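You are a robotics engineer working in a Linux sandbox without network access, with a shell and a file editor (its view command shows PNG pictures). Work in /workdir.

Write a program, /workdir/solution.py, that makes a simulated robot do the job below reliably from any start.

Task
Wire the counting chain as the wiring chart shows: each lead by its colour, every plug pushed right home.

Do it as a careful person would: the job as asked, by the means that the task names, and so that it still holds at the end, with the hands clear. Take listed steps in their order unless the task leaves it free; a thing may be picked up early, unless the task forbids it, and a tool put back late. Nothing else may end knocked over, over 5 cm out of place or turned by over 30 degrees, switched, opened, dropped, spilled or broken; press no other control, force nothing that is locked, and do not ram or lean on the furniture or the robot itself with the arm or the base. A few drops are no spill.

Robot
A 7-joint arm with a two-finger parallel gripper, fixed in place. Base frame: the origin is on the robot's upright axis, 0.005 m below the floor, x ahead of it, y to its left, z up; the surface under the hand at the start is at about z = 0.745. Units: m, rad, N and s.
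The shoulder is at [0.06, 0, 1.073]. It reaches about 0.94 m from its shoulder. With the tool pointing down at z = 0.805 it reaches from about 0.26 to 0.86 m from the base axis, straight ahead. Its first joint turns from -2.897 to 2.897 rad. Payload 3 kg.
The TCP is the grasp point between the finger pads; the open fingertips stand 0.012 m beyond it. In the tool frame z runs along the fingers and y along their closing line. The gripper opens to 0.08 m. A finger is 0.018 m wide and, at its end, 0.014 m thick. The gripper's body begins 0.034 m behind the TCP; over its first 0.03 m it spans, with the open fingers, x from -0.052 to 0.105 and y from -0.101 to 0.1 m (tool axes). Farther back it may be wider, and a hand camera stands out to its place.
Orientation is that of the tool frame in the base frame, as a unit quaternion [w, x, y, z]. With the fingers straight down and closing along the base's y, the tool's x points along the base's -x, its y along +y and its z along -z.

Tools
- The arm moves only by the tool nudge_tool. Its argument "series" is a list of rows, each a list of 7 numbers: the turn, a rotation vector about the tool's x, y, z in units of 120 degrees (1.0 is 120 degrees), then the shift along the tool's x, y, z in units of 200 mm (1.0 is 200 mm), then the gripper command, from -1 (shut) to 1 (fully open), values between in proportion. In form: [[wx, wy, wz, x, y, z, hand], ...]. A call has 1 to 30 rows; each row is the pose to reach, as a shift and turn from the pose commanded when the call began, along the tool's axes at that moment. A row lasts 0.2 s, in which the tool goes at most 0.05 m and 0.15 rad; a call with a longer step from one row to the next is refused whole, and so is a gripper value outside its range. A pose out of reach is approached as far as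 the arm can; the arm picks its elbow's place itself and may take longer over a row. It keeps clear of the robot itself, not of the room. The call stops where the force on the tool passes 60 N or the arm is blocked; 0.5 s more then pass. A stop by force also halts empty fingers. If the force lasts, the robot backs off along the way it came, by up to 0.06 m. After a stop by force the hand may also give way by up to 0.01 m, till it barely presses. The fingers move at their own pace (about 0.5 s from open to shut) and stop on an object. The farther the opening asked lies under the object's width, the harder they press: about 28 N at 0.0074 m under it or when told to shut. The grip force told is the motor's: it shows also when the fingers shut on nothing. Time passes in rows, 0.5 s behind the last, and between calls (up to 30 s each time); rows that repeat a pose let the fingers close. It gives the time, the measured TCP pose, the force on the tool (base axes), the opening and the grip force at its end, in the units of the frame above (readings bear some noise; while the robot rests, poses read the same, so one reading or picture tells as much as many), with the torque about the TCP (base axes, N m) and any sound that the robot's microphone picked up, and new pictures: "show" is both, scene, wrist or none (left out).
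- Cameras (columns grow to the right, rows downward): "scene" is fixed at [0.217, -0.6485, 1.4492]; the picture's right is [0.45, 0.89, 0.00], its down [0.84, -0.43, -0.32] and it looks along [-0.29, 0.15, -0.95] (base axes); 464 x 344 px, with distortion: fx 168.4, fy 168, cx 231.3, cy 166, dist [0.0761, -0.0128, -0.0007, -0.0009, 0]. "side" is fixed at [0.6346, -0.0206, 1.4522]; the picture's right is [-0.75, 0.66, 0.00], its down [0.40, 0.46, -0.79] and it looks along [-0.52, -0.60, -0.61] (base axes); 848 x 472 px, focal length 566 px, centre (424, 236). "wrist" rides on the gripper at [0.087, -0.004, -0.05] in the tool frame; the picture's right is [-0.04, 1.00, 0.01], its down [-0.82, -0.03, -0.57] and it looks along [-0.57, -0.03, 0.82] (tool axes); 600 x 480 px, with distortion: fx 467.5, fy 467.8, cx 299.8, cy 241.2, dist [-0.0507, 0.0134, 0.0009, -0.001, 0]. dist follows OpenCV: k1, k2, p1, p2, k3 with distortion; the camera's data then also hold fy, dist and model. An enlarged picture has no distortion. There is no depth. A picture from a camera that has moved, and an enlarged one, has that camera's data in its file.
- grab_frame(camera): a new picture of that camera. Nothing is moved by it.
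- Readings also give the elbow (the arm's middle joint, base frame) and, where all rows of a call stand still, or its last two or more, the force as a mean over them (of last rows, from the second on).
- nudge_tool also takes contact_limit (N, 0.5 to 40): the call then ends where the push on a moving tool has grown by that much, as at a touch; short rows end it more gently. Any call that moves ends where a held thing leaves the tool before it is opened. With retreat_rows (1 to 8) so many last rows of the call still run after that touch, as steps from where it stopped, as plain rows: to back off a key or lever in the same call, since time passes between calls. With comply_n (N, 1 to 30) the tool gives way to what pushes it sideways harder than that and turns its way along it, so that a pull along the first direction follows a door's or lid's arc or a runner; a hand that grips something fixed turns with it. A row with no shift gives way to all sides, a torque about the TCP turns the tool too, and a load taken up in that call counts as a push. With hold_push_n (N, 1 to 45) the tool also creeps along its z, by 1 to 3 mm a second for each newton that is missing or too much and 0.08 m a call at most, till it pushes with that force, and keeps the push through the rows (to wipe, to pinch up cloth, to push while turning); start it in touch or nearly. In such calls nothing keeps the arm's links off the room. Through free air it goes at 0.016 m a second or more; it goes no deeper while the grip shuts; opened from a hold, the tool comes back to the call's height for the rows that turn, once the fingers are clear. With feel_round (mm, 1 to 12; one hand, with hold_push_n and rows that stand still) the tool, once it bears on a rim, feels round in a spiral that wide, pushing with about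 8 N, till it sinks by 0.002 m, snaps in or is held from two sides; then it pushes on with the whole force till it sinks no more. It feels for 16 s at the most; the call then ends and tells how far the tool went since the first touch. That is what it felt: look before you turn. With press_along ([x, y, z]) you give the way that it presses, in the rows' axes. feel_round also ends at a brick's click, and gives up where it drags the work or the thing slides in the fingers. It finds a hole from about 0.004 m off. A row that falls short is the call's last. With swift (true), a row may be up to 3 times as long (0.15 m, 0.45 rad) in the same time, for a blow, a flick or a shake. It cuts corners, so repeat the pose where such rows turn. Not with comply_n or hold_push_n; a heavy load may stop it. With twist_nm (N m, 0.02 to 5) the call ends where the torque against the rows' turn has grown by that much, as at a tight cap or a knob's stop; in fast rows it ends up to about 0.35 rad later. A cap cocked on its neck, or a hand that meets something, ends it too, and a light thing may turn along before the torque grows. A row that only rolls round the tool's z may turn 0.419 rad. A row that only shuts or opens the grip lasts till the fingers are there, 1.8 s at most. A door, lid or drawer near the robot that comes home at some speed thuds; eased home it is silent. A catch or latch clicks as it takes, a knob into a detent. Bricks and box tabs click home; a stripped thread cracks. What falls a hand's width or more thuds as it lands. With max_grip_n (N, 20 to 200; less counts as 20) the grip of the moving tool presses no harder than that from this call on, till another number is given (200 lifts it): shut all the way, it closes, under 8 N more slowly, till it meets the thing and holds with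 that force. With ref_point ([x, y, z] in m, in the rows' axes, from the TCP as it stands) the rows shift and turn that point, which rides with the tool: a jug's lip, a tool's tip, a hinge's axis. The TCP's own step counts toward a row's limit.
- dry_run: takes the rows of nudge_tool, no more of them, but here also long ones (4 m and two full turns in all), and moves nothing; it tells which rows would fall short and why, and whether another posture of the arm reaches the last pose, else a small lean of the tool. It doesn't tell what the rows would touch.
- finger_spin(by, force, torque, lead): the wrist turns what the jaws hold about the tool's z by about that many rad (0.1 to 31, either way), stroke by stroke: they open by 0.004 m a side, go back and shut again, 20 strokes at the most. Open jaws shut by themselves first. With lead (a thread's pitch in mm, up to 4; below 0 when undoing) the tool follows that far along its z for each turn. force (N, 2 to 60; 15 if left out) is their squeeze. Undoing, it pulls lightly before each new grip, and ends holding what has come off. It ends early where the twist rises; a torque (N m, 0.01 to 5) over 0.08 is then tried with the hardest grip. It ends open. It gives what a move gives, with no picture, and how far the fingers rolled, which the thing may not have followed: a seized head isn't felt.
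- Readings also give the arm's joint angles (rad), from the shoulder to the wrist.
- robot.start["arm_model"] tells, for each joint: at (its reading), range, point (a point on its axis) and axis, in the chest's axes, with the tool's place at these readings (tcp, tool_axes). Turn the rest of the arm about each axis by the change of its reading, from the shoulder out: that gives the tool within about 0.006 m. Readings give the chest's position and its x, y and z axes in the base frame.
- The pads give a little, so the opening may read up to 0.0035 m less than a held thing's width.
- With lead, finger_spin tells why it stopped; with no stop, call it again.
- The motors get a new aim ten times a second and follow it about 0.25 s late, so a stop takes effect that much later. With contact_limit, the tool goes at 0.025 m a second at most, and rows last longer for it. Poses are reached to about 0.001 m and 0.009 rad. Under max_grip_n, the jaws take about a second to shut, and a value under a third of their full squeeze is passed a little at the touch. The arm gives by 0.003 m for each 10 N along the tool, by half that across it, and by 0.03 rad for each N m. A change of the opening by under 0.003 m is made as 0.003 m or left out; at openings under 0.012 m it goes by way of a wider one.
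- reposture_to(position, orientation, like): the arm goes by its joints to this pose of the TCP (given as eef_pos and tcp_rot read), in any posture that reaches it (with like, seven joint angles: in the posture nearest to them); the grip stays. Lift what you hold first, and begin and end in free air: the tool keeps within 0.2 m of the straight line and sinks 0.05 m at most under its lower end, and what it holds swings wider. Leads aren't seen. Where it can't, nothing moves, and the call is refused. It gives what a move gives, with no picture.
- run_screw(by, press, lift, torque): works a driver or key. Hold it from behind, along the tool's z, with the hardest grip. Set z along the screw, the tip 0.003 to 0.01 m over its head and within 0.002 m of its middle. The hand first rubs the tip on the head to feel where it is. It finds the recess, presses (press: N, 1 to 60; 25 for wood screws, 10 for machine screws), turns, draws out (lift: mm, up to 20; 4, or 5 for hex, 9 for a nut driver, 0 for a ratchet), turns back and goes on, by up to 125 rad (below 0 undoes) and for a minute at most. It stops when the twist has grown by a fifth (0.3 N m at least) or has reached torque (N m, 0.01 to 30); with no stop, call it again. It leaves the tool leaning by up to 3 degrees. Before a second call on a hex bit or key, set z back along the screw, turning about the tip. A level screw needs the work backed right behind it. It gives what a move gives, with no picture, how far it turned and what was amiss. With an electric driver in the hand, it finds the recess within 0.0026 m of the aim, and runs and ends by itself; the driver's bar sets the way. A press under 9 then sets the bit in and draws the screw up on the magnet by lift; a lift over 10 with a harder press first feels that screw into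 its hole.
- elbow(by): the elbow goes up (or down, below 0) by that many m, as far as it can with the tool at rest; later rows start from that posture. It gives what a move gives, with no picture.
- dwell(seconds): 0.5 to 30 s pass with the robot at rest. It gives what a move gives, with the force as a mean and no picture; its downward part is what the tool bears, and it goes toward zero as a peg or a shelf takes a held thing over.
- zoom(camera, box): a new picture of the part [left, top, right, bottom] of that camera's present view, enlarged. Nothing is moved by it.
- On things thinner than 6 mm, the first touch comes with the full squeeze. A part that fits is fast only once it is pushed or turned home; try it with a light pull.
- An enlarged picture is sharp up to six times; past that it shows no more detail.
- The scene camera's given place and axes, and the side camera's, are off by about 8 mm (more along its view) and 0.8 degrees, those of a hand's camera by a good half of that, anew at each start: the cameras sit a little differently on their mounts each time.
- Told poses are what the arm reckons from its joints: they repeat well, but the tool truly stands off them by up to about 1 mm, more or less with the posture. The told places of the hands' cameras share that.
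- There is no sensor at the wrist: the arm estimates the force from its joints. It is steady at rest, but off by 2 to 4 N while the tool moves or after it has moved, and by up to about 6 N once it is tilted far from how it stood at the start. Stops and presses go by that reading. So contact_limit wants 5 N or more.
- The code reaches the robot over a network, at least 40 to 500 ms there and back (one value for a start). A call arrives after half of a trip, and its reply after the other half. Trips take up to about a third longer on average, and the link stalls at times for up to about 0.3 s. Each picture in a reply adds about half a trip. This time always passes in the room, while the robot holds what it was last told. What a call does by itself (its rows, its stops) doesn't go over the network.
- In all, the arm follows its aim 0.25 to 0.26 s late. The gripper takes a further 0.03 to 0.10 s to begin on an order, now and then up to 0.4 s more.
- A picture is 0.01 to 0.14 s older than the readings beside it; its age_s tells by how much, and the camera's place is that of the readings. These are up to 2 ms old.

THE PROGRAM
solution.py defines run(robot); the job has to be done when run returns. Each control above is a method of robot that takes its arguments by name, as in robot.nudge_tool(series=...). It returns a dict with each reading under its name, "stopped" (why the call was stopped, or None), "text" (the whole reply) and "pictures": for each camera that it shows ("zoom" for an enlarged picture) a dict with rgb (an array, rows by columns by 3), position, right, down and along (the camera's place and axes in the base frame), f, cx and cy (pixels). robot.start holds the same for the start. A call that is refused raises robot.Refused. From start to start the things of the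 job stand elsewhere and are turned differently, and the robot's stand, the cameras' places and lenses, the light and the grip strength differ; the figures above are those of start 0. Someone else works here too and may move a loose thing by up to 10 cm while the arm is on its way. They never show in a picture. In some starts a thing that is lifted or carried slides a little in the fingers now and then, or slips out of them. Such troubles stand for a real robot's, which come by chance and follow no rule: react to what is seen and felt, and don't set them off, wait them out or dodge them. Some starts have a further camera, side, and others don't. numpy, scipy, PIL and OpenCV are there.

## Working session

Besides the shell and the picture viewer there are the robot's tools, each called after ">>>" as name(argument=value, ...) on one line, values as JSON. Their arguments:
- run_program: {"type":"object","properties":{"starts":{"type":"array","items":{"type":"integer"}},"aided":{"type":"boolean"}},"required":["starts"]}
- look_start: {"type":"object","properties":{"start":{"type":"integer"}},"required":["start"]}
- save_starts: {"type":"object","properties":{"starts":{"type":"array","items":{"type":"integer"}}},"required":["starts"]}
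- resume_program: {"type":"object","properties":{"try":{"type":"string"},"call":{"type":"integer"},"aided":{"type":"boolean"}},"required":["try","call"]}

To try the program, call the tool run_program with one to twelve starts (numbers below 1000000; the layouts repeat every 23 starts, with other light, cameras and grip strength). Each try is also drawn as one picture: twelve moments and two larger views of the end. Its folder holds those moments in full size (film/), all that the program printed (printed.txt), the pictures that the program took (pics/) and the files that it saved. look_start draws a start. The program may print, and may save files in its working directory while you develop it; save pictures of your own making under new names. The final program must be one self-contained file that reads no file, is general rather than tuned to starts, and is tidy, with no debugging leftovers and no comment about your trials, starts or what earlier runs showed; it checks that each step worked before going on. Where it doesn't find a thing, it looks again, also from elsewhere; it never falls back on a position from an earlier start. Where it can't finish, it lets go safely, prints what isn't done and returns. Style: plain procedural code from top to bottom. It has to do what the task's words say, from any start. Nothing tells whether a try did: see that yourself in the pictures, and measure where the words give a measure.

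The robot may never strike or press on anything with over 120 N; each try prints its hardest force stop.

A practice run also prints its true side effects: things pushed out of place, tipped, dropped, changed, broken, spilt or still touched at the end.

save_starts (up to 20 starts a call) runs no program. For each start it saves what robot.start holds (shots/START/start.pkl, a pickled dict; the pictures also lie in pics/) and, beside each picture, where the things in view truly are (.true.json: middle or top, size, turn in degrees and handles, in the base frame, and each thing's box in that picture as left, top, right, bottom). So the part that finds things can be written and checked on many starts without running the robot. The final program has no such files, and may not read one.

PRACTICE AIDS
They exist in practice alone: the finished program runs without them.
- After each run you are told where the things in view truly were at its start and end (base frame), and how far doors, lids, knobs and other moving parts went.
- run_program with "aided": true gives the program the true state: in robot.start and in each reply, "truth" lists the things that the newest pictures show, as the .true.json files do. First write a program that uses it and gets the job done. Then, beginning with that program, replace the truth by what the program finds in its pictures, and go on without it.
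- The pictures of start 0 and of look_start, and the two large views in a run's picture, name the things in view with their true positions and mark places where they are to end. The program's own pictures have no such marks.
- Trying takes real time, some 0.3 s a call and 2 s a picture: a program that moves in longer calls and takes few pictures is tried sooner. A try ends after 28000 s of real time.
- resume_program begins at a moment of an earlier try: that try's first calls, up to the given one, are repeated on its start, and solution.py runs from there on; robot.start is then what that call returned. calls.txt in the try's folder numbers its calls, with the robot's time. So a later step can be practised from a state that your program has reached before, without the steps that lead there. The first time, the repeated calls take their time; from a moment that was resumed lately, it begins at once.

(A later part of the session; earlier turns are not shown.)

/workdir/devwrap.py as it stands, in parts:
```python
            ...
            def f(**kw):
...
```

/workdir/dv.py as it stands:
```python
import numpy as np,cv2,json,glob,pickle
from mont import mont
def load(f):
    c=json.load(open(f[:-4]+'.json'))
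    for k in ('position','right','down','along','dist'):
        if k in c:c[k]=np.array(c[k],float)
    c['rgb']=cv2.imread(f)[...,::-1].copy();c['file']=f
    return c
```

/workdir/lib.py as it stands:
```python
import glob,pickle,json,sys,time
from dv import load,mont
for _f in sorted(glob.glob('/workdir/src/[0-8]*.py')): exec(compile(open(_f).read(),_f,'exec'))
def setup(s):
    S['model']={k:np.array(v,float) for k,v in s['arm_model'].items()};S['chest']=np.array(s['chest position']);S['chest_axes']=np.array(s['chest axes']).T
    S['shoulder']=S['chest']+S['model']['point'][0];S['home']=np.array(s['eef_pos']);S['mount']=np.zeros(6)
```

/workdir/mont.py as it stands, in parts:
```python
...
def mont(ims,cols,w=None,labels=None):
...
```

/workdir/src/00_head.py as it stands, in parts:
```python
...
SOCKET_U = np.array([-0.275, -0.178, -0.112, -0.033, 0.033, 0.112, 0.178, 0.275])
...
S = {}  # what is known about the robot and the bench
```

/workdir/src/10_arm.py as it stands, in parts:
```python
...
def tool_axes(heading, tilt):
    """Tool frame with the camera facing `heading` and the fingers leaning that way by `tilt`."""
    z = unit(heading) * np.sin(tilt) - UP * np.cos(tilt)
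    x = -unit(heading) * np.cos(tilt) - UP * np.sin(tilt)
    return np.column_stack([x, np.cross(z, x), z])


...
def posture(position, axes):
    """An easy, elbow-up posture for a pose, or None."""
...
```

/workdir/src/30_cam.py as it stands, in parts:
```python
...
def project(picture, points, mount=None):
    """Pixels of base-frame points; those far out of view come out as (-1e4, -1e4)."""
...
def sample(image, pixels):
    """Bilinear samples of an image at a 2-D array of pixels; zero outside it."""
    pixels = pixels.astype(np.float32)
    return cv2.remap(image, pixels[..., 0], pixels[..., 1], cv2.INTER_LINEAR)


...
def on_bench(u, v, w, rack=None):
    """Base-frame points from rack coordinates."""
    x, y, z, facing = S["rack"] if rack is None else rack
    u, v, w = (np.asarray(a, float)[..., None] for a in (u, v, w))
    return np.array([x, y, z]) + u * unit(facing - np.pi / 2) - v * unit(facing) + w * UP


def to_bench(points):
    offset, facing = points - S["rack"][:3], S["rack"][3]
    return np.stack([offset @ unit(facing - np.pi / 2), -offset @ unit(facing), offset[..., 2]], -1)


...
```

>>> run_program(starts=[1,2,3,4,5,6,8,9,10,12], aided=true)

```text
start 1: the program ran to its end; ended at 30 s after 21 calls; force stops 0; side effects: none; picture: runs/007_start1/film.png
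truly, at the start (base frame, m): red lead middle [0.572, -0.402, 0.746]; red plug middle [0.776, -0.31, 0.749], turned -110.0 degrees; red plug middle [0.387, -0.528, 0.749], turned 109.0 degrees; yellow lead middle [0.674, -0.342, 0.745]; yellow plug middle [0.83, -0.183, 0.749], turned -10.0 degrees; yellow plug middle [0.561, -0.533, 0.749], turned 84.0 degrees; blue lead middle [0.536, -0.222, 0.745]; blue plug middle [0.71, -0.081, 0.749], turned 104.0 degrees; blue plug middle [0.389, -0.39, 0.749], turned 133.0 degrees; green lead middle [0.577, -0.317, 0.745]; green plug middle [0.755, -0.189, 0.749], turned 129.0 degrees; green plug middle [0.409, -0.452, 0.749], turned 171.0 degrees
truly, at the end (base frame, m): red lead middle [0.572, -0.402, 0.746]; red plug middle [0.776, -0.31, 0.749], turned -110.0 degrees; red plug middle [0.387, -0.528, 0.749], turned 109.0 degrees; yellow lead middle [0.674, -0.342, 0.745]; yellow plug middle [0.83, -0.183, 0.749], turned -10.0 degrees; yellow plug middle [0.561, -0.533, 0.749], turned 84.0 degrees; blue lead middle [0.536, -0.222, 0.745]; blue plug middle [0.71, -0.081, 0.749], turned 104.0 degrees; blue plug middle [0.389, -0.39, 0.749], turned 133.0 degrees; green lead middle [0.577, -0.317, 0.745]; green plug middle [0.755, -0.189, 0.749], turned 129.0 degrees; green plug middle [0.409, -0.452, 0.749], turned 171.0 degrees
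[ 0.6682 -0.4538  0.7424 -0.7643] [ 0.0003  0.005   0.0001 -0.0052  0.0006  0.0044]

start 2: the program ran to its end; ended at 32 s after 22 calls; force stops 0; side effects: none; picture: runs/007_start2/film.png
truly, at the start (base frame, m): red lead middle [-0.047, -0.551, 0.745]; red plug middle [0.172, -0.558, 0.749], turned -111.0 degrees; red plug middle [-0.259, -0.609, 0.749], turned -94.0 degrees; yellow lead middle [0.066, -0.618, 0.745]; yellow plug middle [0.286, -0.619, 0.749], turned 102.0 degrees; yellow plug middle [-0.138, -0.675, 0.749], turned 150.0 degrees; blue lead middle [-0.057, -0.507, 0.745]; blue plug middle [0.167, -0.506, 0.749], turned -103.0 degrees; blue plug middle [-0.281, -0.5, 0.749], turned 121.0 degrees; green lead middle [0.212, -0.684, 0.745]; green plug middle [0.43, -0.65, 0.749], turned 134.0 degrees; green plug middle [-0.011, -0.658, 0.749], turned -99.0 degrees
truly, at the end (base frame, m): red lead middle [-0.047, -0.551, 0.745]; red plug middle [0.172, -0.558, 0.749], turned -111.0 degrees; red plug middle [-0.259, -0.609, 0.749], turned -94.0 degrees; yellow lead middle [0.066, -0.618, 0.745]; yellow plug middle [0.286, -0.619, 0.749], turned 102.0 degrees; yellow plug middle [-0.138, -0.675, 0.749], turned 150.0 degrees; blue lead middle [-0.057, -0.507, 0.745]; blue plug middle [0.167, -0.506, 0.749], turned -103.0 degrees; blue plug middle [-0.281, -0.5, 0.749], turned 121.0 degrees; green lead middle [0.212, -0.684, 0.745]; green plug middle [0.43, -0.65, 0.749], turned 134.0 degrees; green plug middle [-0.011, -0.658, 0.749], turned -99.0 degrees
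[ 0.0843 -0.7221  0.7441 -1.6421] [ 0.005   0.001   0.0015 -0.0088  0.001   0.0039]

start 3: the program ran to its end; ended at 35 s after 21 calls; force stops 0; side effects: none; picture: runs/007_start3/film.png
truly, at the start (base frame, m): red lead middle [0.665, 0.011, 0.751]; red plug middle [0.706, 0.232, 0.756], turned 1.0 degrees; red plug middle [0.625, -0.211, 0.756], turned -173.0 degrees; yellow lead middle [0.625, 0.149, 0.752]; yellow plug middle [0.687, 0.32, 0.756], turned -74.0 degrees; yellow plug middle [0.724, -0.03, 0.756], turned -49.0 degrees; blue lead middle [0.514, 0.028, 0.752]; blue plug middle [0.461, 0.242, 0.756], turned 3.0 degrees; blue plug middle [0.493, -0.18, 0.756], turned 161.0 degrees; green lead middle [0.533, 0.136, 0.753]; green plug middle [0.537, 0.343, 0.756], turned -158.0 degrees; green plug middle [0.436, -0.061, 0.756], turned -40.0 degrees
truly, at the end (base frame, m): red lead middle [0.665, 0.011, 0.751]; red plug middle [0.706, 0.232, 0.756], turned 1.0 degrees; red plug middle [0.625, -0.211, 0.756], turned -173.0 degrees; yellow lead middle [0.625, 0.149, 0.752]; yellow plug middle [0.687, 0.32, 0.756], turned -74.0 degrees; yellow plug middle [0.724, -0.03, 0.756], turned -49.0 degrees; blue lead middle [0.514, 0.028, 0.752]; blue plug middle [0.461, 0.242, 0.756], turned 3.0 degrees; blue plug middle [0.493, -0.18, 0.756], turned 161.0 degrees; green lead middle [0.533, 0.136, 0.753]; green plug middle [0.537, 0.343, 0.756], turned -158.0 degrees; green plug middle [0.436, -0.061, 0.756], turned -40.0 degrees
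[ 0.7698  0.1228  0.7486 -0.106 ] [ 0.0002  0.0009 -0.0053 -0.0011  0.0036  0.0113]

start 4: the program ran to its end; ended at 30 s after 21 calls; force stops 0; side effects: none; picture: runs/007_start4/film.png
truly, at the start (base frame, m): red lead middle [0.611, 0.145, 0.743]; red plug middle [0.656, 0.356, 0.748], turned -148.0 degrees; red plug middle [0.616, -0.062, 0.748], turned -151.0 degrees; yellow lead middle [0.687, 0.311, 0.743]; yellow plug middle [0.704, 0.535, 0.748], turned 42.0 degrees; yellow plug middle [0.635, 0.095, 0.748], turned -33.0 degrees; blue lead middle [0.519, 0.169, 0.745]; blue plug middle [0.462, 0.384, 0.748], turned 16.0 degrees; blue plug middle [0.576, -0.046, 0.748], turned -156.0 degrees; green lead middle [0.51, 0.199, 0.746]; green plug middle [0.531, 0.415, 0.748], turned -171.0 degrees; green plug middle [0.514, -0.019, 0.748], turned 11.0 degrees
truly, at the end (base frame, m): red lead middle [0.611, 0.145, 0.743]; red plug middle [0.656, 0.356, 0.748], turned -148.0 degrees; red plug middle [0.616, -0.062, 0.748], turned -151.0 degrees; yellow lead middle [0.687, 0.311, 0.743]; yellow plug middle [0.704, 0.535, 0.748], turned 42.0 degrees; yellow plug middle [0.635, 0.095, 0.748], turned -33.0 degrees; blue lead middle [0.519, 0.169, 0.745]; blue plug middle [0.462, 0.384, 0.748], turned 16.0 degrees; blue plug middle [0.576, -0.046, 0.748], turned -156.0 degrees; green lead middle [0.51, 0.199, 0.746]; green plug middle [0.531, 0.415, 0.748], turned -171.0 degrees; green plug middle [0.514, -0.019, 0.748], turned 11.0 degrees
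[0.7413 0.2722 0.742  0.0779] [-0.0013 -0.0019 -0.0048 -0.0053 -0.0014  0.0032]

start 5: the program ran to its end; ended at 26 s after 21 calls; force stops 0; side effects: none; picture: runs/007_start5/film.png
truly, at the start (base frame, m): red lead middle [0.646, 0.248, 0.743]; red plug middle [0.677, 0.471, 0.747], turned -10.0 degrees; red plug middle [0.614, 0.025, 0.747], turned 176.0 degrees; yellow lead middle [0.688, 0.088, 0.744]; yellow plug middle [0.691, 0.311, 0.747], turned -85.0 degrees; yellow plug middle [0.737, -0.12, 0.747], turned -105.0 degrees; blue lead middle [0.55, 0.099, 0.743]; blue plug middle [0.449, 0.269, 0.747], turned -100.0 degrees; blue plug middle [0.543, -0.119, 0.747], turned -19.0 degrees; green lead middle [0.664, 0.072, 0.743]; green plug middle [0.713, 0.29, 0.747], turned 43.0 degrees; green plug middle [0.662, -0.146, 0.747], turned -175.0 degrees; sample vial middle [0.484, -0.591, 0.984], turned -92.0 degrees
truly, at the end (base frame, m): red lead middle [0.646, 0.248, 0.743]; red plug middle [0.677, 0.471, 0.747], turned -10.0 degrees; red plug middle [0.614, 0.025, 0.747], turned 176.0 degrees; yellow lead middle [0.688, 0.088, 0.744]; yellow plug middle [0.691, 0.311, 0.747], turned -85.0 degrees; yellow plug middle [0.737, -0.12, 0.747], turned -105.0 degrees; blue lead middle [0.55, 0.099, 0.743]; blue plug middle [0.449, 0.269, 0.747], turned -100.0 degrees; blue plug middle [0.543, -0.119, 0.747], turned -19.0 degrees; green lead middle [0.664, 0.072, 0.743]; green plug middle [0.713, 0.29, 0.747], turned 43.0 degrees; green plug middle [0.662, -0.146, 0.747], turned -175.0 degrees
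[ 0.7893  0.1448  0.7433 -0.0499] [ 0.0014  0.0002  0.0088  0.0009  0.     -0.0048]

start 6: the program ran to its end; ended at 27 s after 21 calls; force stops 0; side effects: none; picture: runs/007_start6/film.png
truly, at the start (base frame, m): red lead middle [0.603, 0.163, 0.753]; red plug middle [0.599, 0.382, 0.756], turned -21.0 degrees; red plug middle [0.588, -0.058, 0.756], turned 150.0 degrees; yellow lead middle [0.7, 0.332, 0.752]; yellow plug middle [0.66, 0.547, 0.756], turned -110.0 degrees; yellow plug middle [0.709, 0.108, 0.756], turned -168.0 degrees; blue lead middle [0.567, 0.062, 0.755]; blue plug middle [0.516, 0.279, 0.756], turned -162.0 degrees; blue plug middle [0.638, -0.142, 0.756], turned -6.0 degrees; green lead middle [0.649, 0.268, 0.753]; green plug middle [0.754, 0.464, 0.756], turned -124.0 degrees; green plug middle [0.63, 0.058, 0.756], turned -75.0 degrees
truly, at the end (base frame, m): red lead middle [0.603, 0.163, 0.753]; red plug middle [0.599, 0.382, 0.756], turned -21.0 degrees; red plug middle [0.588, -0.058, 0.756], turned 150.0 degrees; yellow lead middle [0.7, 0.332, 0.752]; yellow plug middle [0.66, 0.547, 0.756], turned -110.0 degrees; yellow plug middle [0.709, 0.108, 0.756], turned -168.0 degrees; blue lead middle [0.567, 0.062, 0.755]; blue plug middle [0.516, 0.279, 0.756], turned -162.0 degrees; blue plug middle [0.638, -0.142, 0.756], turned -6.0 degrees; green lead middle [0.649, 0.268, 0.753]; green plug middle [0.754, 0.464, 0.756], turned -124.0 degrees; green plug middle [0.63, 0.058, 0.756], turned -75.0 degrees
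[ 0.762   0.1666  0.7492 -0.0599] [-0.002   0.0024 -0.0051 -0.0028  0.0009  0.0039]

start 8: the program ran to its end; ended at 38 s after 21 calls; force stops 0; side effects: none; picture: runs/007_start8/film.png
truly, at the start (base frame, m): red lead middle [0.039, -0.659, 0.753]; red plug middle [0.259, -0.698, 0.756], turned 82.0 degrees; red plug middle [-0.172, -0.595, 0.756], turned -133.0 degrees; yellow lead middle [0.094, -0.657, 0.752]; yellow plug middle [0.313, -0.638, 0.756], turned -95.0 degrees; yellow plug middle [-0.128, -0.676, 0.756], turned 102.0 degrees; blue lead middle [0.064, -0.419, 0.752]; blue plug middle [0.282, -0.434, 0.756], turned 75.0 degrees; blue plug middle [-0.126, -0.499, 0.756], turned -63.0 degrees; green lead middle [0.182, -0.558, 0.752]; green plug middle [0.39, -0.504, 0.756], turned 124.0 degrees; green plug middle [-0.03, -0.51, 0.756], turned -128.0 degrees
truly, at the end (base frame, m): red lead middle [0.039, -0.659, 0.753]; red plug middle [0.259, -0.698, 0.756], turned 82.0 degrees; red plug middle [-0.172, -0.595, 0.756], turned -133.0 degrees; yellow lead middle [0.094, -0.657, 0.752]; yellow plug middle [0.313, -0.638, 0.756], turned -95.0 degrees; yellow plug middle [-0.128, -0.676, 0.756], turned 102.0 degrees; blue lead middle [0.064, -0.419, 0.752]; blue plug middle [0.282, -0.434, 0.756], turned 75.0 degrees; blue plug middle [-0.126, -0.499, 0.756], turned -63.0 degrees; green lead middle [0.182, -0.558, 0.752]; green plug middle [0.39, -0.504, 0.756], turned 124.0 degrees; green plug middle [-0.03, -0.51, 0.756], turned -128.0 degrees
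[ 0.1726 -0.729   0.7506 -1.6435] [ 0.0004  0.0028  0.0014 -0.0022 -0.0072 -0.004 ]

start 9: the program ran to its end; ended at 33 s after 21 calls; force stops 0; side effects: none; picture: runs/007_start9/film.png
truly, at the start (base frame, m): red lead middle [0.58, 0.107, 0.745]; red plug middle [0.61, 0.318, 0.749], turned -46.0 degrees; red plug middle [0.606, -0.116, 0.749], turned -159.0 degrees; yellow lead middle [0.705, 0.149, 0.745]; yellow plug middle [0.631, 0.338, 0.749], turned -115.0 degrees; yellow plug middle [0.644, -0.054, 0.749], turned -36.0 degrees; blue lead middle [0.556, 0.259, 0.746]; blue plug middle [0.605, 0.472, 0.749], turned 179.0 degrees; blue plug middle [0.521, 0.045, 0.749], turned -159.0 degrees; green lead middle [0.567, 0.349, 0.745]; green plug middle [0.599, 0.571, 0.749], turned -103.0 degrees; green plug middle [0.554, 0.127, 0.749], turned -19.0 degrees
truly, at the end (base frame, m): red lead middle [0.58, 0.107, 0.745]; red plug middle [0.61, 0.318, 0.749], turned -46.0 degrees; red plug middle [0.606, -0.116, 0.749], turned -159.0 degrees; yellow lead middle [0.705, 0.149, 0.745]; yellow plug middle [0.631, 0.338, 0.749], turned -115.0 degrees; yellow plug middle [0.644, -0.054, 0.749], turned -36.0 degrees; blue lead middle [0.556, 0.259, 0.746]; blue plug middle [0.605, 0.472, 0.749], turned 179.0 degrees; blue plug middle [0.521, 0.045, 0.749], turned -159.0 degrees; green lead middle [0.567, 0.349, 0.745]; green plug middle [0.599, 0.571, 0.749], turned -103.0 degrees; green plug middle [0.554, 0.127, 0.749], turned -19.0 degrees
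[0.753  0.2237 0.7428 0.0319] [ 0.0007  0.0006  0.0011  0.0011  0.0008 -0.0004]

start 10: the program ran to its end; ended at 27 s after 21 calls; force stops 0; side effects: none; picture: runs/007_start10/film.png
truly, at the start (base frame, m): red lead middle [0.553, 0.109, 0.736]; red plug middle [0.614, 0.321, 0.74], turned -20.0 degrees; red plug middle [0.565, -0.112, 0.74], turned 177.0 degrees; yellow lead middle [0.69, 0.165, 0.736]; yellow plug middle [0.689, 0.385, 0.74], turned 18.0 degrees; yellow plug middle [0.638, -0.053, 0.74], turned 134.0 degrees; blue lead middle [0.414, 0.227, 0.736]; blue plug middle [0.357, 0.439, 0.74], turned -8.0 degrees; blue plug middle [0.441, 0.004, 0.74], turned -151.0 degrees; green lead middle [0.486, 0.23, 0.736]; green plug middle [0.494, 0.454, 0.74], turned 157.0 degrees; green plug middle [0.518, 0.011, 0.74], turned 5.0 degrees
truly, at the end (base frame, m): red lead middle [0.553, 0.109, 0.736]; red plug middle [0.614, 0.321, 0.74], turned -20.0 degrees; red plug middle [0.565, -0.112, 0.74], turned 177.0 degrees; yellow lead middle [0.69, 0.165, 0.736]; yellow plug middle [0.689, 0.385, 0.74], turned 18.0 degrees; yellow plug middle [0.638, -0.053, 0.74], turned 134.0 degrees; blue lead middle [0.414, 0.227, 0.736]; blue plug middle [0.357, 0.439, 0.74], turned -8.0 degrees; blue plug middle [0.441, 0.004, 0.74], turned -151.0 degrees; green lead middle [0.486, 0.23, 0.736]; green plug middle [0.494, 0.454, 0.74], turned 157.0 degrees; green plug middle [0.518, 0.011, 0.74], turned 5.0 degrees
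[0.7262 0.1916 0.7331 0.0225] [ 0.0041 -0.0003 -0.0019  0.0004 -0.001   0.0017]

start 12: the program ran to its end; ended at 30 s after 21 calls; force stops 0; side effects: none; picture: runs/007_start12/film.png
truly, at the start (base frame, m): red lead middle [0.661, 0.097, 0.734]; red plug middle [0.622, 0.295, 0.738], turned -137.0 degrees; red plug middle [0.617, -0.119, 0.738], turned -174.0 degrees; yellow lead middle [0.704, 0.252, 0.734]; yellow plug middle [0.632, 0.46, 0.738], turned -141.0 degrees; yellow plug middle [0.764, 0.038, 0.738], turned -154.0 degrees; blue lead middle [0.534, 0.042, 0.735]; blue plug middle [0.538, 0.258, 0.738], turned 168.0 degrees; blue plug middle [0.533, -0.173, 0.738], turned -145.0 degrees; green lead middle [0.54, 0.12, 0.735]; green plug middle [0.579, 0.339, 0.738], turned -49.0 degrees; green plug middle [0.537, -0.097, 0.738], turned 175.0 degrees
truly, at the end (base frame, m): red lead middle [0.661, 0.097, 0.734]; red plug middle [0.622, 0.295, 0.738], turned -137.0 degrees; red plug middle [0.617, -0.119, 0.738], turned -174.0 degrees; yellow lead middle [0.704, 0.252, 0.734]; yellow plug middle [0.632, 0.46, 0.738], turned -141.0 degrees; yellow plug middle [0.764, 0.038, 0.738], turned -154.0 degrees; blue lead middle [0.534, 0.042, 0.735]; blue plug middle [0.538, 0.258, 0.738], turned 168.0 degrees; blue plug middle [0.533, -0.173, 0.738], turned -145.0 degrees; green lead middle [0.54, 0.12, 0.735]; green plug middle [0.579, 0.339, 0.738], turned -49.0 degrees; green plug middle [0.537, -0.097, 0.738], turned 175.0 degrees
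[ 0.7899  0.1147  0.7327 -0.032 ] [ 0.0005 -0.0029  0.0134  0.004  -0.0018  0.001 ]
```

>>> run_program(starts=[13,14,15,16,17,18,19,20,21,22], aided=true)

```text
start 13: the program ran to its end; ended at 32 s after 21 calls; force stops 0; side effects: none; picture: runs/008_start13/film.png
truly, at the start (base frame, m): red lead middle [0.646, 0.304, 0.738]; red plug middle [0.571, 0.51, 0.741], turned 51.0 degrees; red plug middle [0.721, 0.101, 0.741], turned 0.0 degrees; yellow lead middle [0.656, 0.239, 0.737]; yellow plug middle [0.665, 0.464, 0.741], turned -10.0 degrees; yellow plug middle [0.647, 0.015, 0.741], turned 66.0 degrees; blue lead middle [0.423, 0.244, 0.737]; blue plug middle [0.489, 0.435, 0.741], turned -40.0 degrees; blue plug middle [0.498, 0.05, 0.741], turned 2.0 degrees; green lead middle [0.551, 0.283, 0.737]; green plug middle [0.634, 0.488, 0.741], turned -129.0 degrees; green plug middle [0.517, 0.062, 0.741], turned 155.0 degrees
truly, at the end (base frame, m): red lead middle [0.646, 0.304, 0.738]; red plug middle [0.571, 0.51, 0.741], turned 51.0 degrees; red plug middle [0.721, 0.101, 0.741], turned 0.0 degrees; yellow lead middle [0.656, 0.239, 0.737]; yellow plug middle [0.665, 0.464, 0.741], turned -10.0 degrees; yellow plug middle [0.647, 0.015, 0.741], turned 66.0 degrees; blue lead middle [0.423, 0.244, 0.737]; blue plug middle [0.489, 0.435, 0.741], turned -40.0 degrees; blue plug middle [0.498, 0.05, 0.741], turned 2.0 degrees; green lead middle [0.551, 0.283, 0.737]; green plug middle [0.634, 0.488, 0.741], turned -129.0 degrees; green plug middle [0.517, 0.062, 0.741], turned 155.0 degrees
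[0.7464 0.2309 0.7353 0.0075] [ 0.0016  0.0009  0.0015 -0.006  -0.0012  0.0026]

start 14: the program ran to its end; ended at 29 s after 23 calls; force stops 0; side effects: none; picture: runs/008_start14/film.png
truly, at the start (base frame, m): red lead middle [0.658, 0.151, 0.742]; red plug middle [0.694, 0.364, 0.745], turned -171.0 degrees; red plug middle [0.572, -0.056, 0.745], turned -2.0 degrees; yellow lead middle [0.597, 0.228, 0.74]; yellow plug middle [0.594, 0.431, 0.745], turned -44.0 degrees; yellow plug middle [0.714, 0.047, 0.745], turned -132.0 degrees; blue lead middle [0.37, 0.122, 0.741]; blue plug middle [0.422, 0.326, 0.745], turned -33.0 degrees; blue plug middle [0.452, -0.063, 0.745], turned -112.0 degrees; green lead middle [0.508, 0.217, 0.74]; green plug middle [0.474, 0.438, 0.745], turned 175.0 degrees; green plug middle [0.544, -0.003, 0.745], turned 128.0 degrees; sample vial middle [0.536, -0.507, 0.982], turned -91.0 degrees
truly, at the end (base frame, m): red lead middle [0.658, 0.151, 0.742]; red plug middle [0.694, 0.364, 0.745], turned -171.0 degrees; red plug middle [0.572, -0.056, 0.745], turned -2.0 degrees; yellow lead middle [0.597, 0.228, 0.74]; yellow plug middle [0.594, 0.431, 0.745], turned -44.0 degrees; yellow plug middle [0.714, 0.047, 0.745], turned -132.0 degrees; blue lead middle [0.37, 0.122, 0.741]; blue plug middle [0.422, 0.326, 0.745], turned -33.0 degrees; blue plug middle [0.452, -0.063, 0.745], turned -112.0 degrees; green lead middle [0.508, 0.217, 0.74]; green plug middle [0.474, 0.438, 0.745], turned 175.0 degrees; green plug middle [0.544, -0.003, 0.745], turned 128.0 degrees
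[0.7369 0.2336 0.7375 0.0251] [ 0.0037 -0.0009 -0.0095  0.0018  0.0008 -0.0094]

start 15: the program ran to its end; ended at 29 s after 21 calls; force stops 0; side effects: none; picture: runs/008_start15/film.png
truly, at the start (base frame, m): red lead middle [0.55, 0.138, 0.736]; red plug middle [0.527, 0.349, 0.738], turned -34.0 degrees; red plug middle [0.596, -0.069, 0.738], turned -24.0 degrees; yellow lead middle [0.665, 0.189, 0.734]; yellow plug middle [0.637, 0.405, 0.738], turned -17.0 degrees; yellow plug middle [0.739, -0.021, 0.738], turned -160.0 degrees; blue lead middle [0.498, 0.286, 0.734]; blue plug middle [0.439, 0.502, 0.738], turned -58.0 degrees; blue plug middle [0.557, 0.069, 0.738], turned -74.0 degrees; green lead middle [0.518, 0.109, 0.735]; green plug middle [0.549, 0.308, 0.738], turned -46.0 degrees; green plug middle [0.508, -0.113, 0.738], turned -177.0 degrees
truly, at the end (base frame, m): red lead middle [0.55, 0.138, 0.736]; red plug middle [0.527, 0.349, 0.738], turned -34.0 degrees; red plug middle [0.596, -0.069, 0.738], turned -24.0 degrees; yellow lead middle [0.665, 0.189, 0.734]; yellow plug middle [0.637, 0.405, 0.738], turned -17.0 degrees; yellow plug middle [0.739, -0.021, 0.738], turned -160.0 degrees; blue lead middle [0.498, 0.286, 0.734]; blue plug middle [0.439, 0.502, 0.738], turned -58.0 degrees; blue plug middle [0.557, 0.069, 0.738], turned -74.0 degrees; green lead middle [0.518, 0.109, 0.735]; green plug middle [0.549, 0.308, 0.738], turned -46.0 degrees; green plug middle [0.508, -0.113, 0.738], turned -177.0 degrees
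[0.7416 0.1952 0.7328 0.0402] [-0.0001  0.0006 -0.0016 -0.0048  0.0092  0.0018]

start 16: the program ran to its end; ended at 36 s after 21 calls; force stops 0; side effects: none; picture: runs/008_start16/film.png
truly, at the start (base frame, m): red lead middle [0.086, -0.566, 0.746]; red plug middle [0.28, -0.54, 0.75], turned 148.0 degrees; red plug middle [-0.113, -0.557, 0.75], turned 126.0 degrees; yellow lead middle [0.24, -0.687, 0.746]; yellow plug middle [0.432, -0.636, 0.75], turned -78.0 degrees; yellow plug middle [0.033, -0.681, 0.75], turned -92.0 degrees; blue lead middle [0.058, -0.474, 0.746]; blue plug middle [0.268, -0.506, 0.75], turned -134.0 degrees; blue plug middle [-0.141, -0.397, 0.75], turned -143.0 degrees; green lead middle [0.079, -0.625, 0.747]; green plug middle [0.278, -0.64, 0.75], turned -176.0 degrees; green plug middle [-0.118, -0.617, 0.75], turned 128.0 degrees
truly, at the end (base frame, m): red lead middle [0.086, -0.566, 0.746]; red plug middle [0.28, -0.54, 0.75], turned 148.0 degrees; red plug middle [-0.113, -0.557, 0.75], turned 126.0 degrees; yellow lead middle [0.24, -0.687, 0.746]; yellow plug middle [0.432, -0.636, 0.75], turned -78.0 degrees; yellow plug middle [0.033, -0.681, 0.75], turned -92.0 degrees; blue lead middle [0.058, -0.474, 0.746]; blue plug middle [0.268, -0.506, 0.75], turned -134.0 degrees; blue plug middle [-0.141, -0.397, 0.75], turned -143.0 degrees; green lead middle [0.079, -0.625, 0.747]; green plug middle [0.278, -0.64, 0.75], turned -176.0 degrees; green plug middle [-0.118, -0.617, 0.75], turned 128.0 degrees
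[ 0.153  -0.7337  0.7453 -1.6011] [ 0.0029 -0.0047  0.0022  0.0028 -0.002  -0.0068]

start 17: the program ran to its end; ended at 29 s after 21 calls; force stops 0; side effects: none; picture: runs/008_start17/film.png
truly, at the start (base frame, m): red lead middle [0.07, -0.578, 0.748]; red plug middle [0.278, -0.541, 0.751], turned -69.0 degrees; red plug middle [-0.105, -0.704, 0.751], turned -25.0 degrees; yellow lead middle [0.154, -0.575, 0.748]; yellow plug middle [0.373, -0.58, 0.751], turned -173.0 degrees; yellow plug middle [-0.046, -0.628, 0.751], turned 120.0 degrees; blue lead middle [0.081, -0.521, 0.749]; blue plug middle [0.256, -0.481, 0.752], turned -114.0 degrees; blue plug middle [-0.116, -0.543, 0.751], turned 130.0 degrees; green lead middle [0.336, -0.571, 0.748]; green plug middle [0.543, -0.489, 0.751], turned 134.0 degrees; green plug middle [0.134, -0.665, 0.751], turned 130.0 degrees
truly, at the end (base frame, m): red lead middle [0.07, -0.578, 0.748]; red plug middle [0.278, -0.541, 0.751], turned -69.0 degrees; red plug middle [-0.105, -0.704, 0.751], turned -25.0 degrees; yellow lead middle [0.154, -0.575, 0.748]; yellow plug middle [0.373, -0.58, 0.751], turned -173.0 degrees; yellow plug middle [-0.046, -0.628, 0.751], turned 120.0 degrees; blue lead middle [0.081, -0.521, 0.749]; blue plug middle [0.256, -0.481, 0.752], turned -114.0 degrees; blue plug middle [-0.116, -0.543, 0.751], turned 130.0 degrees; green lead middle [0.336, -0.571, 0.748]; green plug middle [0.543, -0.489, 0.751], turned 134.0 degrees; green plug middle [0.134, -0.665, 0.751], turned 130.0 degrees
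[ 0.2208 -0.716   0.7449 -1.4688] [ 0.0041  0.0036 -0.0063 -0.0072  0.0078 -0.0031]

start 18: the program ran to its end; ended at 28 s after 22 calls; force stops 0; side effects: none; picture: runs/008_start18/film.png
truly, at the start (base frame, m): red lead middle [0.24, -0.652, 0.752]; red plug middle [0.453, -0.658, 0.756], turned 133.0 degrees; red plug middle [0.021, -0.632, 0.756], turned 90.0 degrees; yellow lead middle [0.139, -0.553, 0.752]; yellow plug middle [0.341, -0.613, 0.756], turned -142.0 degrees; yellow plug middle [-0.074, -0.582, 0.756], turned -90.0 degrees; blue lead middle [0.087, -0.443, 0.752]; blue plug middle [0.312, -0.462, 0.756], turned 82.0 degrees; blue plug middle [-0.131, -0.41, 0.756], turned -132.0 degrees; green lead middle [0.126, -0.487, 0.752]; green plug middle [0.343, -0.512, 0.756], turned 102.0 degrees; green plug middle [-0.086, -0.489, 0.756], turned 117.0 degrees
truly, at the end (base frame, m): red lead middle [0.24, -0.652, 0.752]; red plug middle [0.453, -0.658, 0.756], turned 133.0 degrees; red plug middle [0.021, -0.632, 0.756], turned 90.0 degrees; yellow lead middle [0.139, -0.553, 0.752]; yellow plug middle [0.341, -0.613, 0.756], turned -142.0 degrees; yellow plug middle [-0.074, -0.582, 0.756], turned -90.0 degrees; blue lead middle [0.087, -0.443, 0.752]; blue plug middle [0.312, -0.462, 0.756], turned 82.0 degrees; blue plug middle [-0.131, -0.41, 0.756], turned -132.0 degrees; green lead middle [0.126, -0.487, 0.752]; green plug middle [0.343, -0.512, 0.756], turned 102.0 degrees; green plug middle [-0.086, -0.489, 0.756], turned 117.0 degrees
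[ 0.1755 -0.7005  0.7493 -1.5815] [ 0.0037  0.0045  0.0046 -0.0066  0.0031  0.0119]

start 19: the program ran to its end; ended at 36 s after 21 calls; force stops 0; side effects: none; picture: runs/008_start19/film.png
truly, at the start (base frame, m): red lead middle [0.288, -0.667, 0.753]; red plug middle [0.509, -0.643, 0.757], turned 98.0 degrees; red plug middle [0.067, -0.668, 0.757], turned -105.0 degrees; yellow lead middle [0.119, -0.613, 0.753]; yellow plug middle [0.338, -0.574, 0.757], turned 104.0 degrees; yellow plug middle [-0.098, -0.592, 0.757], turned -125.0 degrees; blue lead middle [0.199, -0.414, 0.753]; blue plug middle [0.416, -0.464, 0.757], turned 72.0 degrees; blue plug middle [-0.02, -0.36, 0.757], turned 20.0 degrees; green lead middle [0.13, -0.53, 0.753]; green plug middle [0.332, -0.516, 0.757], turned 144.0 degrees; green plug middle [-0.053, -0.417, 0.757], turned -139.0 degrees
truly, at the end (base frame, m): red lead middle [0.288, -0.667, 0.753]; red plug middle [0.509, -0.643, 0.757], turned 98.0 degrees; red plug middle [0.067, -0.668, 0.757], turned -105.0 degrees; yellow lead middle [0.119, -0.613, 0.753]; yellow plug middle [0.338, -0.574, 0.757], turned 104.0 degrees; yellow plug middle [-0.098, -0.592, 0.757], turned -125.0 degrees; blue lead middle [0.199, -0.414, 0.753]; blue plug middle [0.416, -0.464, 0.757], turned 72.0 degrees; blue plug middle [-0.02, -0.36, 0.757], turned 20.0 degrees; green lead middle [0.13, -0.53, 0.753]; green plug middle [0.332, -0.516, 0.757], turned 144.0 degrees; green plug middle [-0.053, -0.417, 0.757], turned -139.0 degrees
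[ 0.1794 -0.7273  0.7515 -1.6392] [ 0.0007  0.0034  0.0039 -0.0046 -0.0037 -0.0031]

start 20: the program ran to its end; ended at 27 s after 21 calls; force stops 0; side effects: none; picture: runs/008_start20/film.png
truly, at the start (base frame, m): red lead middle [0.615, 0.131, 0.737]; red plug middle [0.587, 0.354, 0.741], turned 15.0 degrees; red plug middle [0.631, -0.093, 0.741], turned -161.0 degrees; yellow lead middle [0.707, 0.2, 0.737]; yellow plug middle [0.628, 0.411, 0.741], turned 20.0 degrees; yellow plug middle [0.787, -0.01, 0.741], turned -40.0 degrees; blue lead middle [0.485, 0.095, 0.737]; blue plug middle [0.536, 0.308, 0.741], turned -43.0 degrees; blue plug middle [0.541, -0.105, 0.741], turned -146.0 degrees; green lead middle [0.743, 0.231, 0.738]; green plug middle [0.689, 0.434, 0.741], turned -96.0 degrees; green plug middle [0.679, 0.025, 0.741], turned -53.0 degrees
truly, at the end (base frame, m): red lead middle [0.615, 0.131, 0.737]; red plug middle [0.587, 0.354, 0.741], turned 15.0 degrees; red plug middle [0.631, -0.093, 0.741], turned -161.0 degrees; yellow lead middle [0.707, 0.2, 0.737]; yellow plug middle [0.628, 0.411, 0.741], turned 20.0 degrees; yellow plug middle [0.787, -0.01, 0.741], turned -40.0 degrees; blue lead middle [0.485, 0.095, 0.737]; blue plug middle [0.536, 0.308, 0.741], turned -43.0 degrees; blue plug middle [0.541, -0.105, 0.741], turned -146.0 degrees; green lead middle [0.743, 0.231, 0.738]; green plug middle [0.689, 0.434, 0.741], turned -96.0 degrees; green plug middle [0.679, 0.025, 0.741], turned -53.0 degrees
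[0.7783 0.2211 0.734  0.1171] [ 0.0043 -0.0009 -0.0039  0.0003  0.002   0.0001]

start 21: the program ran to its end; ended at 29 s after 21 calls; force stops 0; side effects: none; picture: runs/008_start21/film.png
truly, at the start (base frame, m): red lead middle [0.681, -0.086, 0.745]; red plug middle [0.776, 0.115, 0.748], turned -40.0 degrees; red plug middle [0.649, -0.297, 0.748], turned -171.0 degrees; yellow lead middle [0.733, 0.121, 0.744]; yellow plug middle [0.75, 0.342, 0.748], turned -30.0 degrees; yellow plug middle [0.762, -0.097, 0.748], turned -172.0 degrees; blue lead middle [0.424, 0.157, 0.744]; blue plug middle [0.527, 0.34, 0.748], turned -65.0 degrees; blue plug middle [0.433, -0.059, 0.748], turned -176.0 degrees; green lead middle [0.635, -0.031, 0.744]; green plug middle [0.608, 0.166, 0.748], turned -141.0 degrees; green plug middle [0.566, -0.238, 0.748], turned -83.0 degrees
truly, at the end (base frame, m): red lead middle [0.681, -0.086, 0.745]; red plug middle [0.776, 0.115, 0.748], turned -40.0 degrees; red plug middle [0.649, -0.297, 0.748], turned -171.0 degrees; yellow lead middle [0.733, 0.121, 0.744]; yellow plug middle [0.75, 0.342, 0.748], turned -30.0 degrees; yellow plug middle [0.762, -0.097, 0.748], turned -172.0 degrees; blue lead middle [0.424, 0.157, 0.744]; blue plug middle [0.527, 0.34, 0.748], turned -65.0 degrees; blue plug middle [0.433, -0.059, 0.748], turned -176.0 degrees; green lead middle [0.635, -0.031, 0.744]; green plug middle [0.608, 0.166, 0.748], turned -141.0 degrees; green plug middle [0.566, -0.238, 0.748], turned -83.0 degrees
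[ 0.7979  0.0659  0.7421 -0.0517] [ 0.0067  0.0031  0.0138  0.0044 -0.0033 -0.002 ]

start 22: the program ran to its end; ended at 34 s after 21 calls; force stops 0; side effects: none; picture: runs/008_start22/film.png
truly, at the start (base frame, m): red lead middle [0.603, 0.009, 0.739]; red plug middle [0.598, 0.233, 0.743], turned -116.0 degrees; red plug middle [0.614, -0.215, 0.743], turned -5.0 degrees; yellow lead middle [0.631, 0.202, 0.739]; yellow plug middle [0.618, 0.421, 0.743], turned -30.0 degrees; yellow plug middle [0.645, -0.022, 0.743], turned 165.0 degrees; blue lead middle [0.494, 0.03, 0.739]; blue plug middle [0.512, 0.246, 0.743], turned -157.0 degrees; blue plug middle [0.539, -0.182, 0.743], turned 31.0 degrees; green lead middle [0.575, 0.189, 0.739]; green plug middle [0.556, 0.413, 0.743], turned -104.0 degrees; green plug middle [0.594, -0.035, 0.743], turned 0.0 degrees
truly, at the end (base frame, m): red lead middle [0.603, 0.009, 0.739]; red plug middle [0.598, 0.233, 0.743], turned -116.0 degrees; red plug middle [0.614, -0.215, 0.743], turned -5.0 degrees; yellow lead middle [0.631, 0.202, 0.739]; yellow plug middle [0.618, 0.421, 0.743], turned -30.0 degrees; yellow plug middle [0.645, -0.022, 0.743], turned 165.0 degrees; blue lead middle [0.494, 0.03, 0.739]; blue plug middle [0.512, 0.246, 0.743], turned -157.0 degrees; blue plug middle [0.539, -0.182, 0.743], turned 31.0 degrees; green lead middle [0.575, 0.189, 0.739]; green plug middle [0.556, 0.413, 0.743], turned -104.0 degrees; green plug middle [0.594, -0.035, 0.743], turned 0.0 degrees
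[ 0.7471  0.1691  0.7387 -0.0618] [ 0.0028  0.0007 -0.0048  0.0024  0.001  -0.0029]
```

```bash
cd /workdir; cat >> lib.py <<'E'
import os
def open_run(d):
    """returns log entries with pictures loaded lazily"""
    L=pickle.load(open(d+'/log.pkl','rb'));S.clear();S.update(L['S'])
    fs=[f for f in sorted(glob.glob(d+'/pics/*_wrist.png')) if not f.endswith('/000_wrist.png')]
    pics=[];k=0
    for i,(name,kw,r,st) in enumerate(L['log']):
        if 'wrist' in r['pictures']:
            if k<len(fs):pics.append(dict(r['pictures']['wrist'],file=fs[k],on_hand=True,call=i+1,stack=st,truth=r.get('truth')))
            k+=1
    return L,pics
def rgb(p):
    p['rgb']=cv2.imread(p['file'])[...,::-1].copy();return p
def dbg(*a):print('   #',*[np.round(x,4).tolist() if isinstance(x,(np.ndarray,float)) else x for x in a])
E
cat > t_ov.py <<'E'
from lib import *
ims=[];lab=[]
for i in range(23):
    d=sorted(glob.glob(f'runs/00[678]_start{i}'))[-1]
    L,pics=open_run(d)
    T=json.load(open(f'shots/{i}/pics/000_side.true.json'))['things']
    P=np.array([t['centre'] for t in T if 'plug' in t['name']]);B=to_bench(P)
    ok=[posture(on_bench(u,0.022,0.052),tool_axes(S['rack'][3],np.radians(30))) is not None for u in SOCKET_U]
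    print(i,'sh',to_bench(S['shoulder'])[:2].round(3),'r0 %.3f'%np.linalg.norm((on_bench(-.275,.026,0)-S['shoulder'])[:2]),'w %.1f'%(1000*np.median(B[:,2])),'v',(np.sort(B[:,1])*1000).astype(int),all(ok))
    u,v=np.meshgrid(np.arange(-.42,.42,.002),np.arange(-.02,.42,.002))
    W=on_bench(u,v,.005);a,b=[sample(rgb(p)['rgb'],project(p,W)) for p in pics[-2:]]
    im=np.where((u>0)[...,None],a,b)
    ims.append(im[...,::-1].copy());lab.append(i)
cv2.imwrite('v/a.jpg',mont(ims,4,None,lab))
E
python3 t_ov.py
```

```text
0 sh [0.081 0.721] r0 0.781 w 5.4 v [ 40  43  88  89 119 147 245 307] True
1 sh [0.093 0.753] r0 0.815 w 6.6 v [ 21  22  70 120 151 188 227 245] True
2 sh [0.076 0.719] r0 0.776 w 4.9 v [ 31  57  88  96 117 169 195 221] True
3 sh [0.197 0.693] r0 0.817 w 7.4 v [ 29  74 103 108 243 254 312 319] True
4 sh [0.218 0.7  ] r0 0.836 w 6.0 v [ 16  78 119 150 189 198 249 269] True
5 sh [0.181 0.721] r0 0.831 w 3.7 v [ 39  83 106 112 128 169 232 346] True
6 sh [0.208 0.691] r0 0.822 w 6.8 v [ 25  49 105 124 125 160 175 252] True
7 sh [0.159 0.719] r0 0.817 w 7.3 v [ 22  59  60 100 153 237 237 241] True
8 sh [0.165 0.719] r0 0.821 w 5.4 v [ 31  37 100 108 203 207 240 302] True
9 sh [0.202 0.7  ] r0 0.825 w 6.2 v [117 118 139 139 142 157 201 237] True
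10 sh [0.177 0.67 ] r0 0.787 w 6.9 v [ 32  93 109 168 212 226 289 363] True
11 sh [0.103 0.758] r0 0.824 w 7.8 v [ 26  32  39  55 126 161 174 230] True
12 sh [0.138 0.726] r0 0.813 w 5.3 v [ 23 165 168 173 217 245 247 256] True
13 sh [0.226 0.688] r0 0.830 w 5.7 v [ 26  79 101 110 173 230 249 255] True
14 sh [0.217 0.683] r0 0.820 w 7.5 v [ 27  39 137 172 198 257 292 312] True
15 sh [0.168 0.689] r0 0.797 w 5.2 v [ 11  96 156 187 189 208 245 290] True
16 sh [0.115 0.731] r0 0.805 w 4.7 v [ 49  97 106 108 168 197 231 327] True
17 sh [0.087 0.728] r0 0.790 w 6.1 v [ 45  59 114 119 168 192 206 230] True
18 sh [0.123 0.699] r0 0.782 w 6.7 v [ 45  66  89 115 190 208 239 287] True
19 sh [0.169 0.717] r0 0.822 w 5.5 v [ 51 106 116 163 221 278 293 352] True
20 sh [0.136 0.739] r0 0.823 w 7.0 v [ 18  63 121 127 174 182 230 273] True
21 sh [0.104 0.734] r0 0.803 w 5.9 v [ 24  27  62 129 194 215 284 357] True
22 sh [0.211 0.675] r0 0.811 w 4.3 v [ 90 109 140 144 152 185 205 239] True
```

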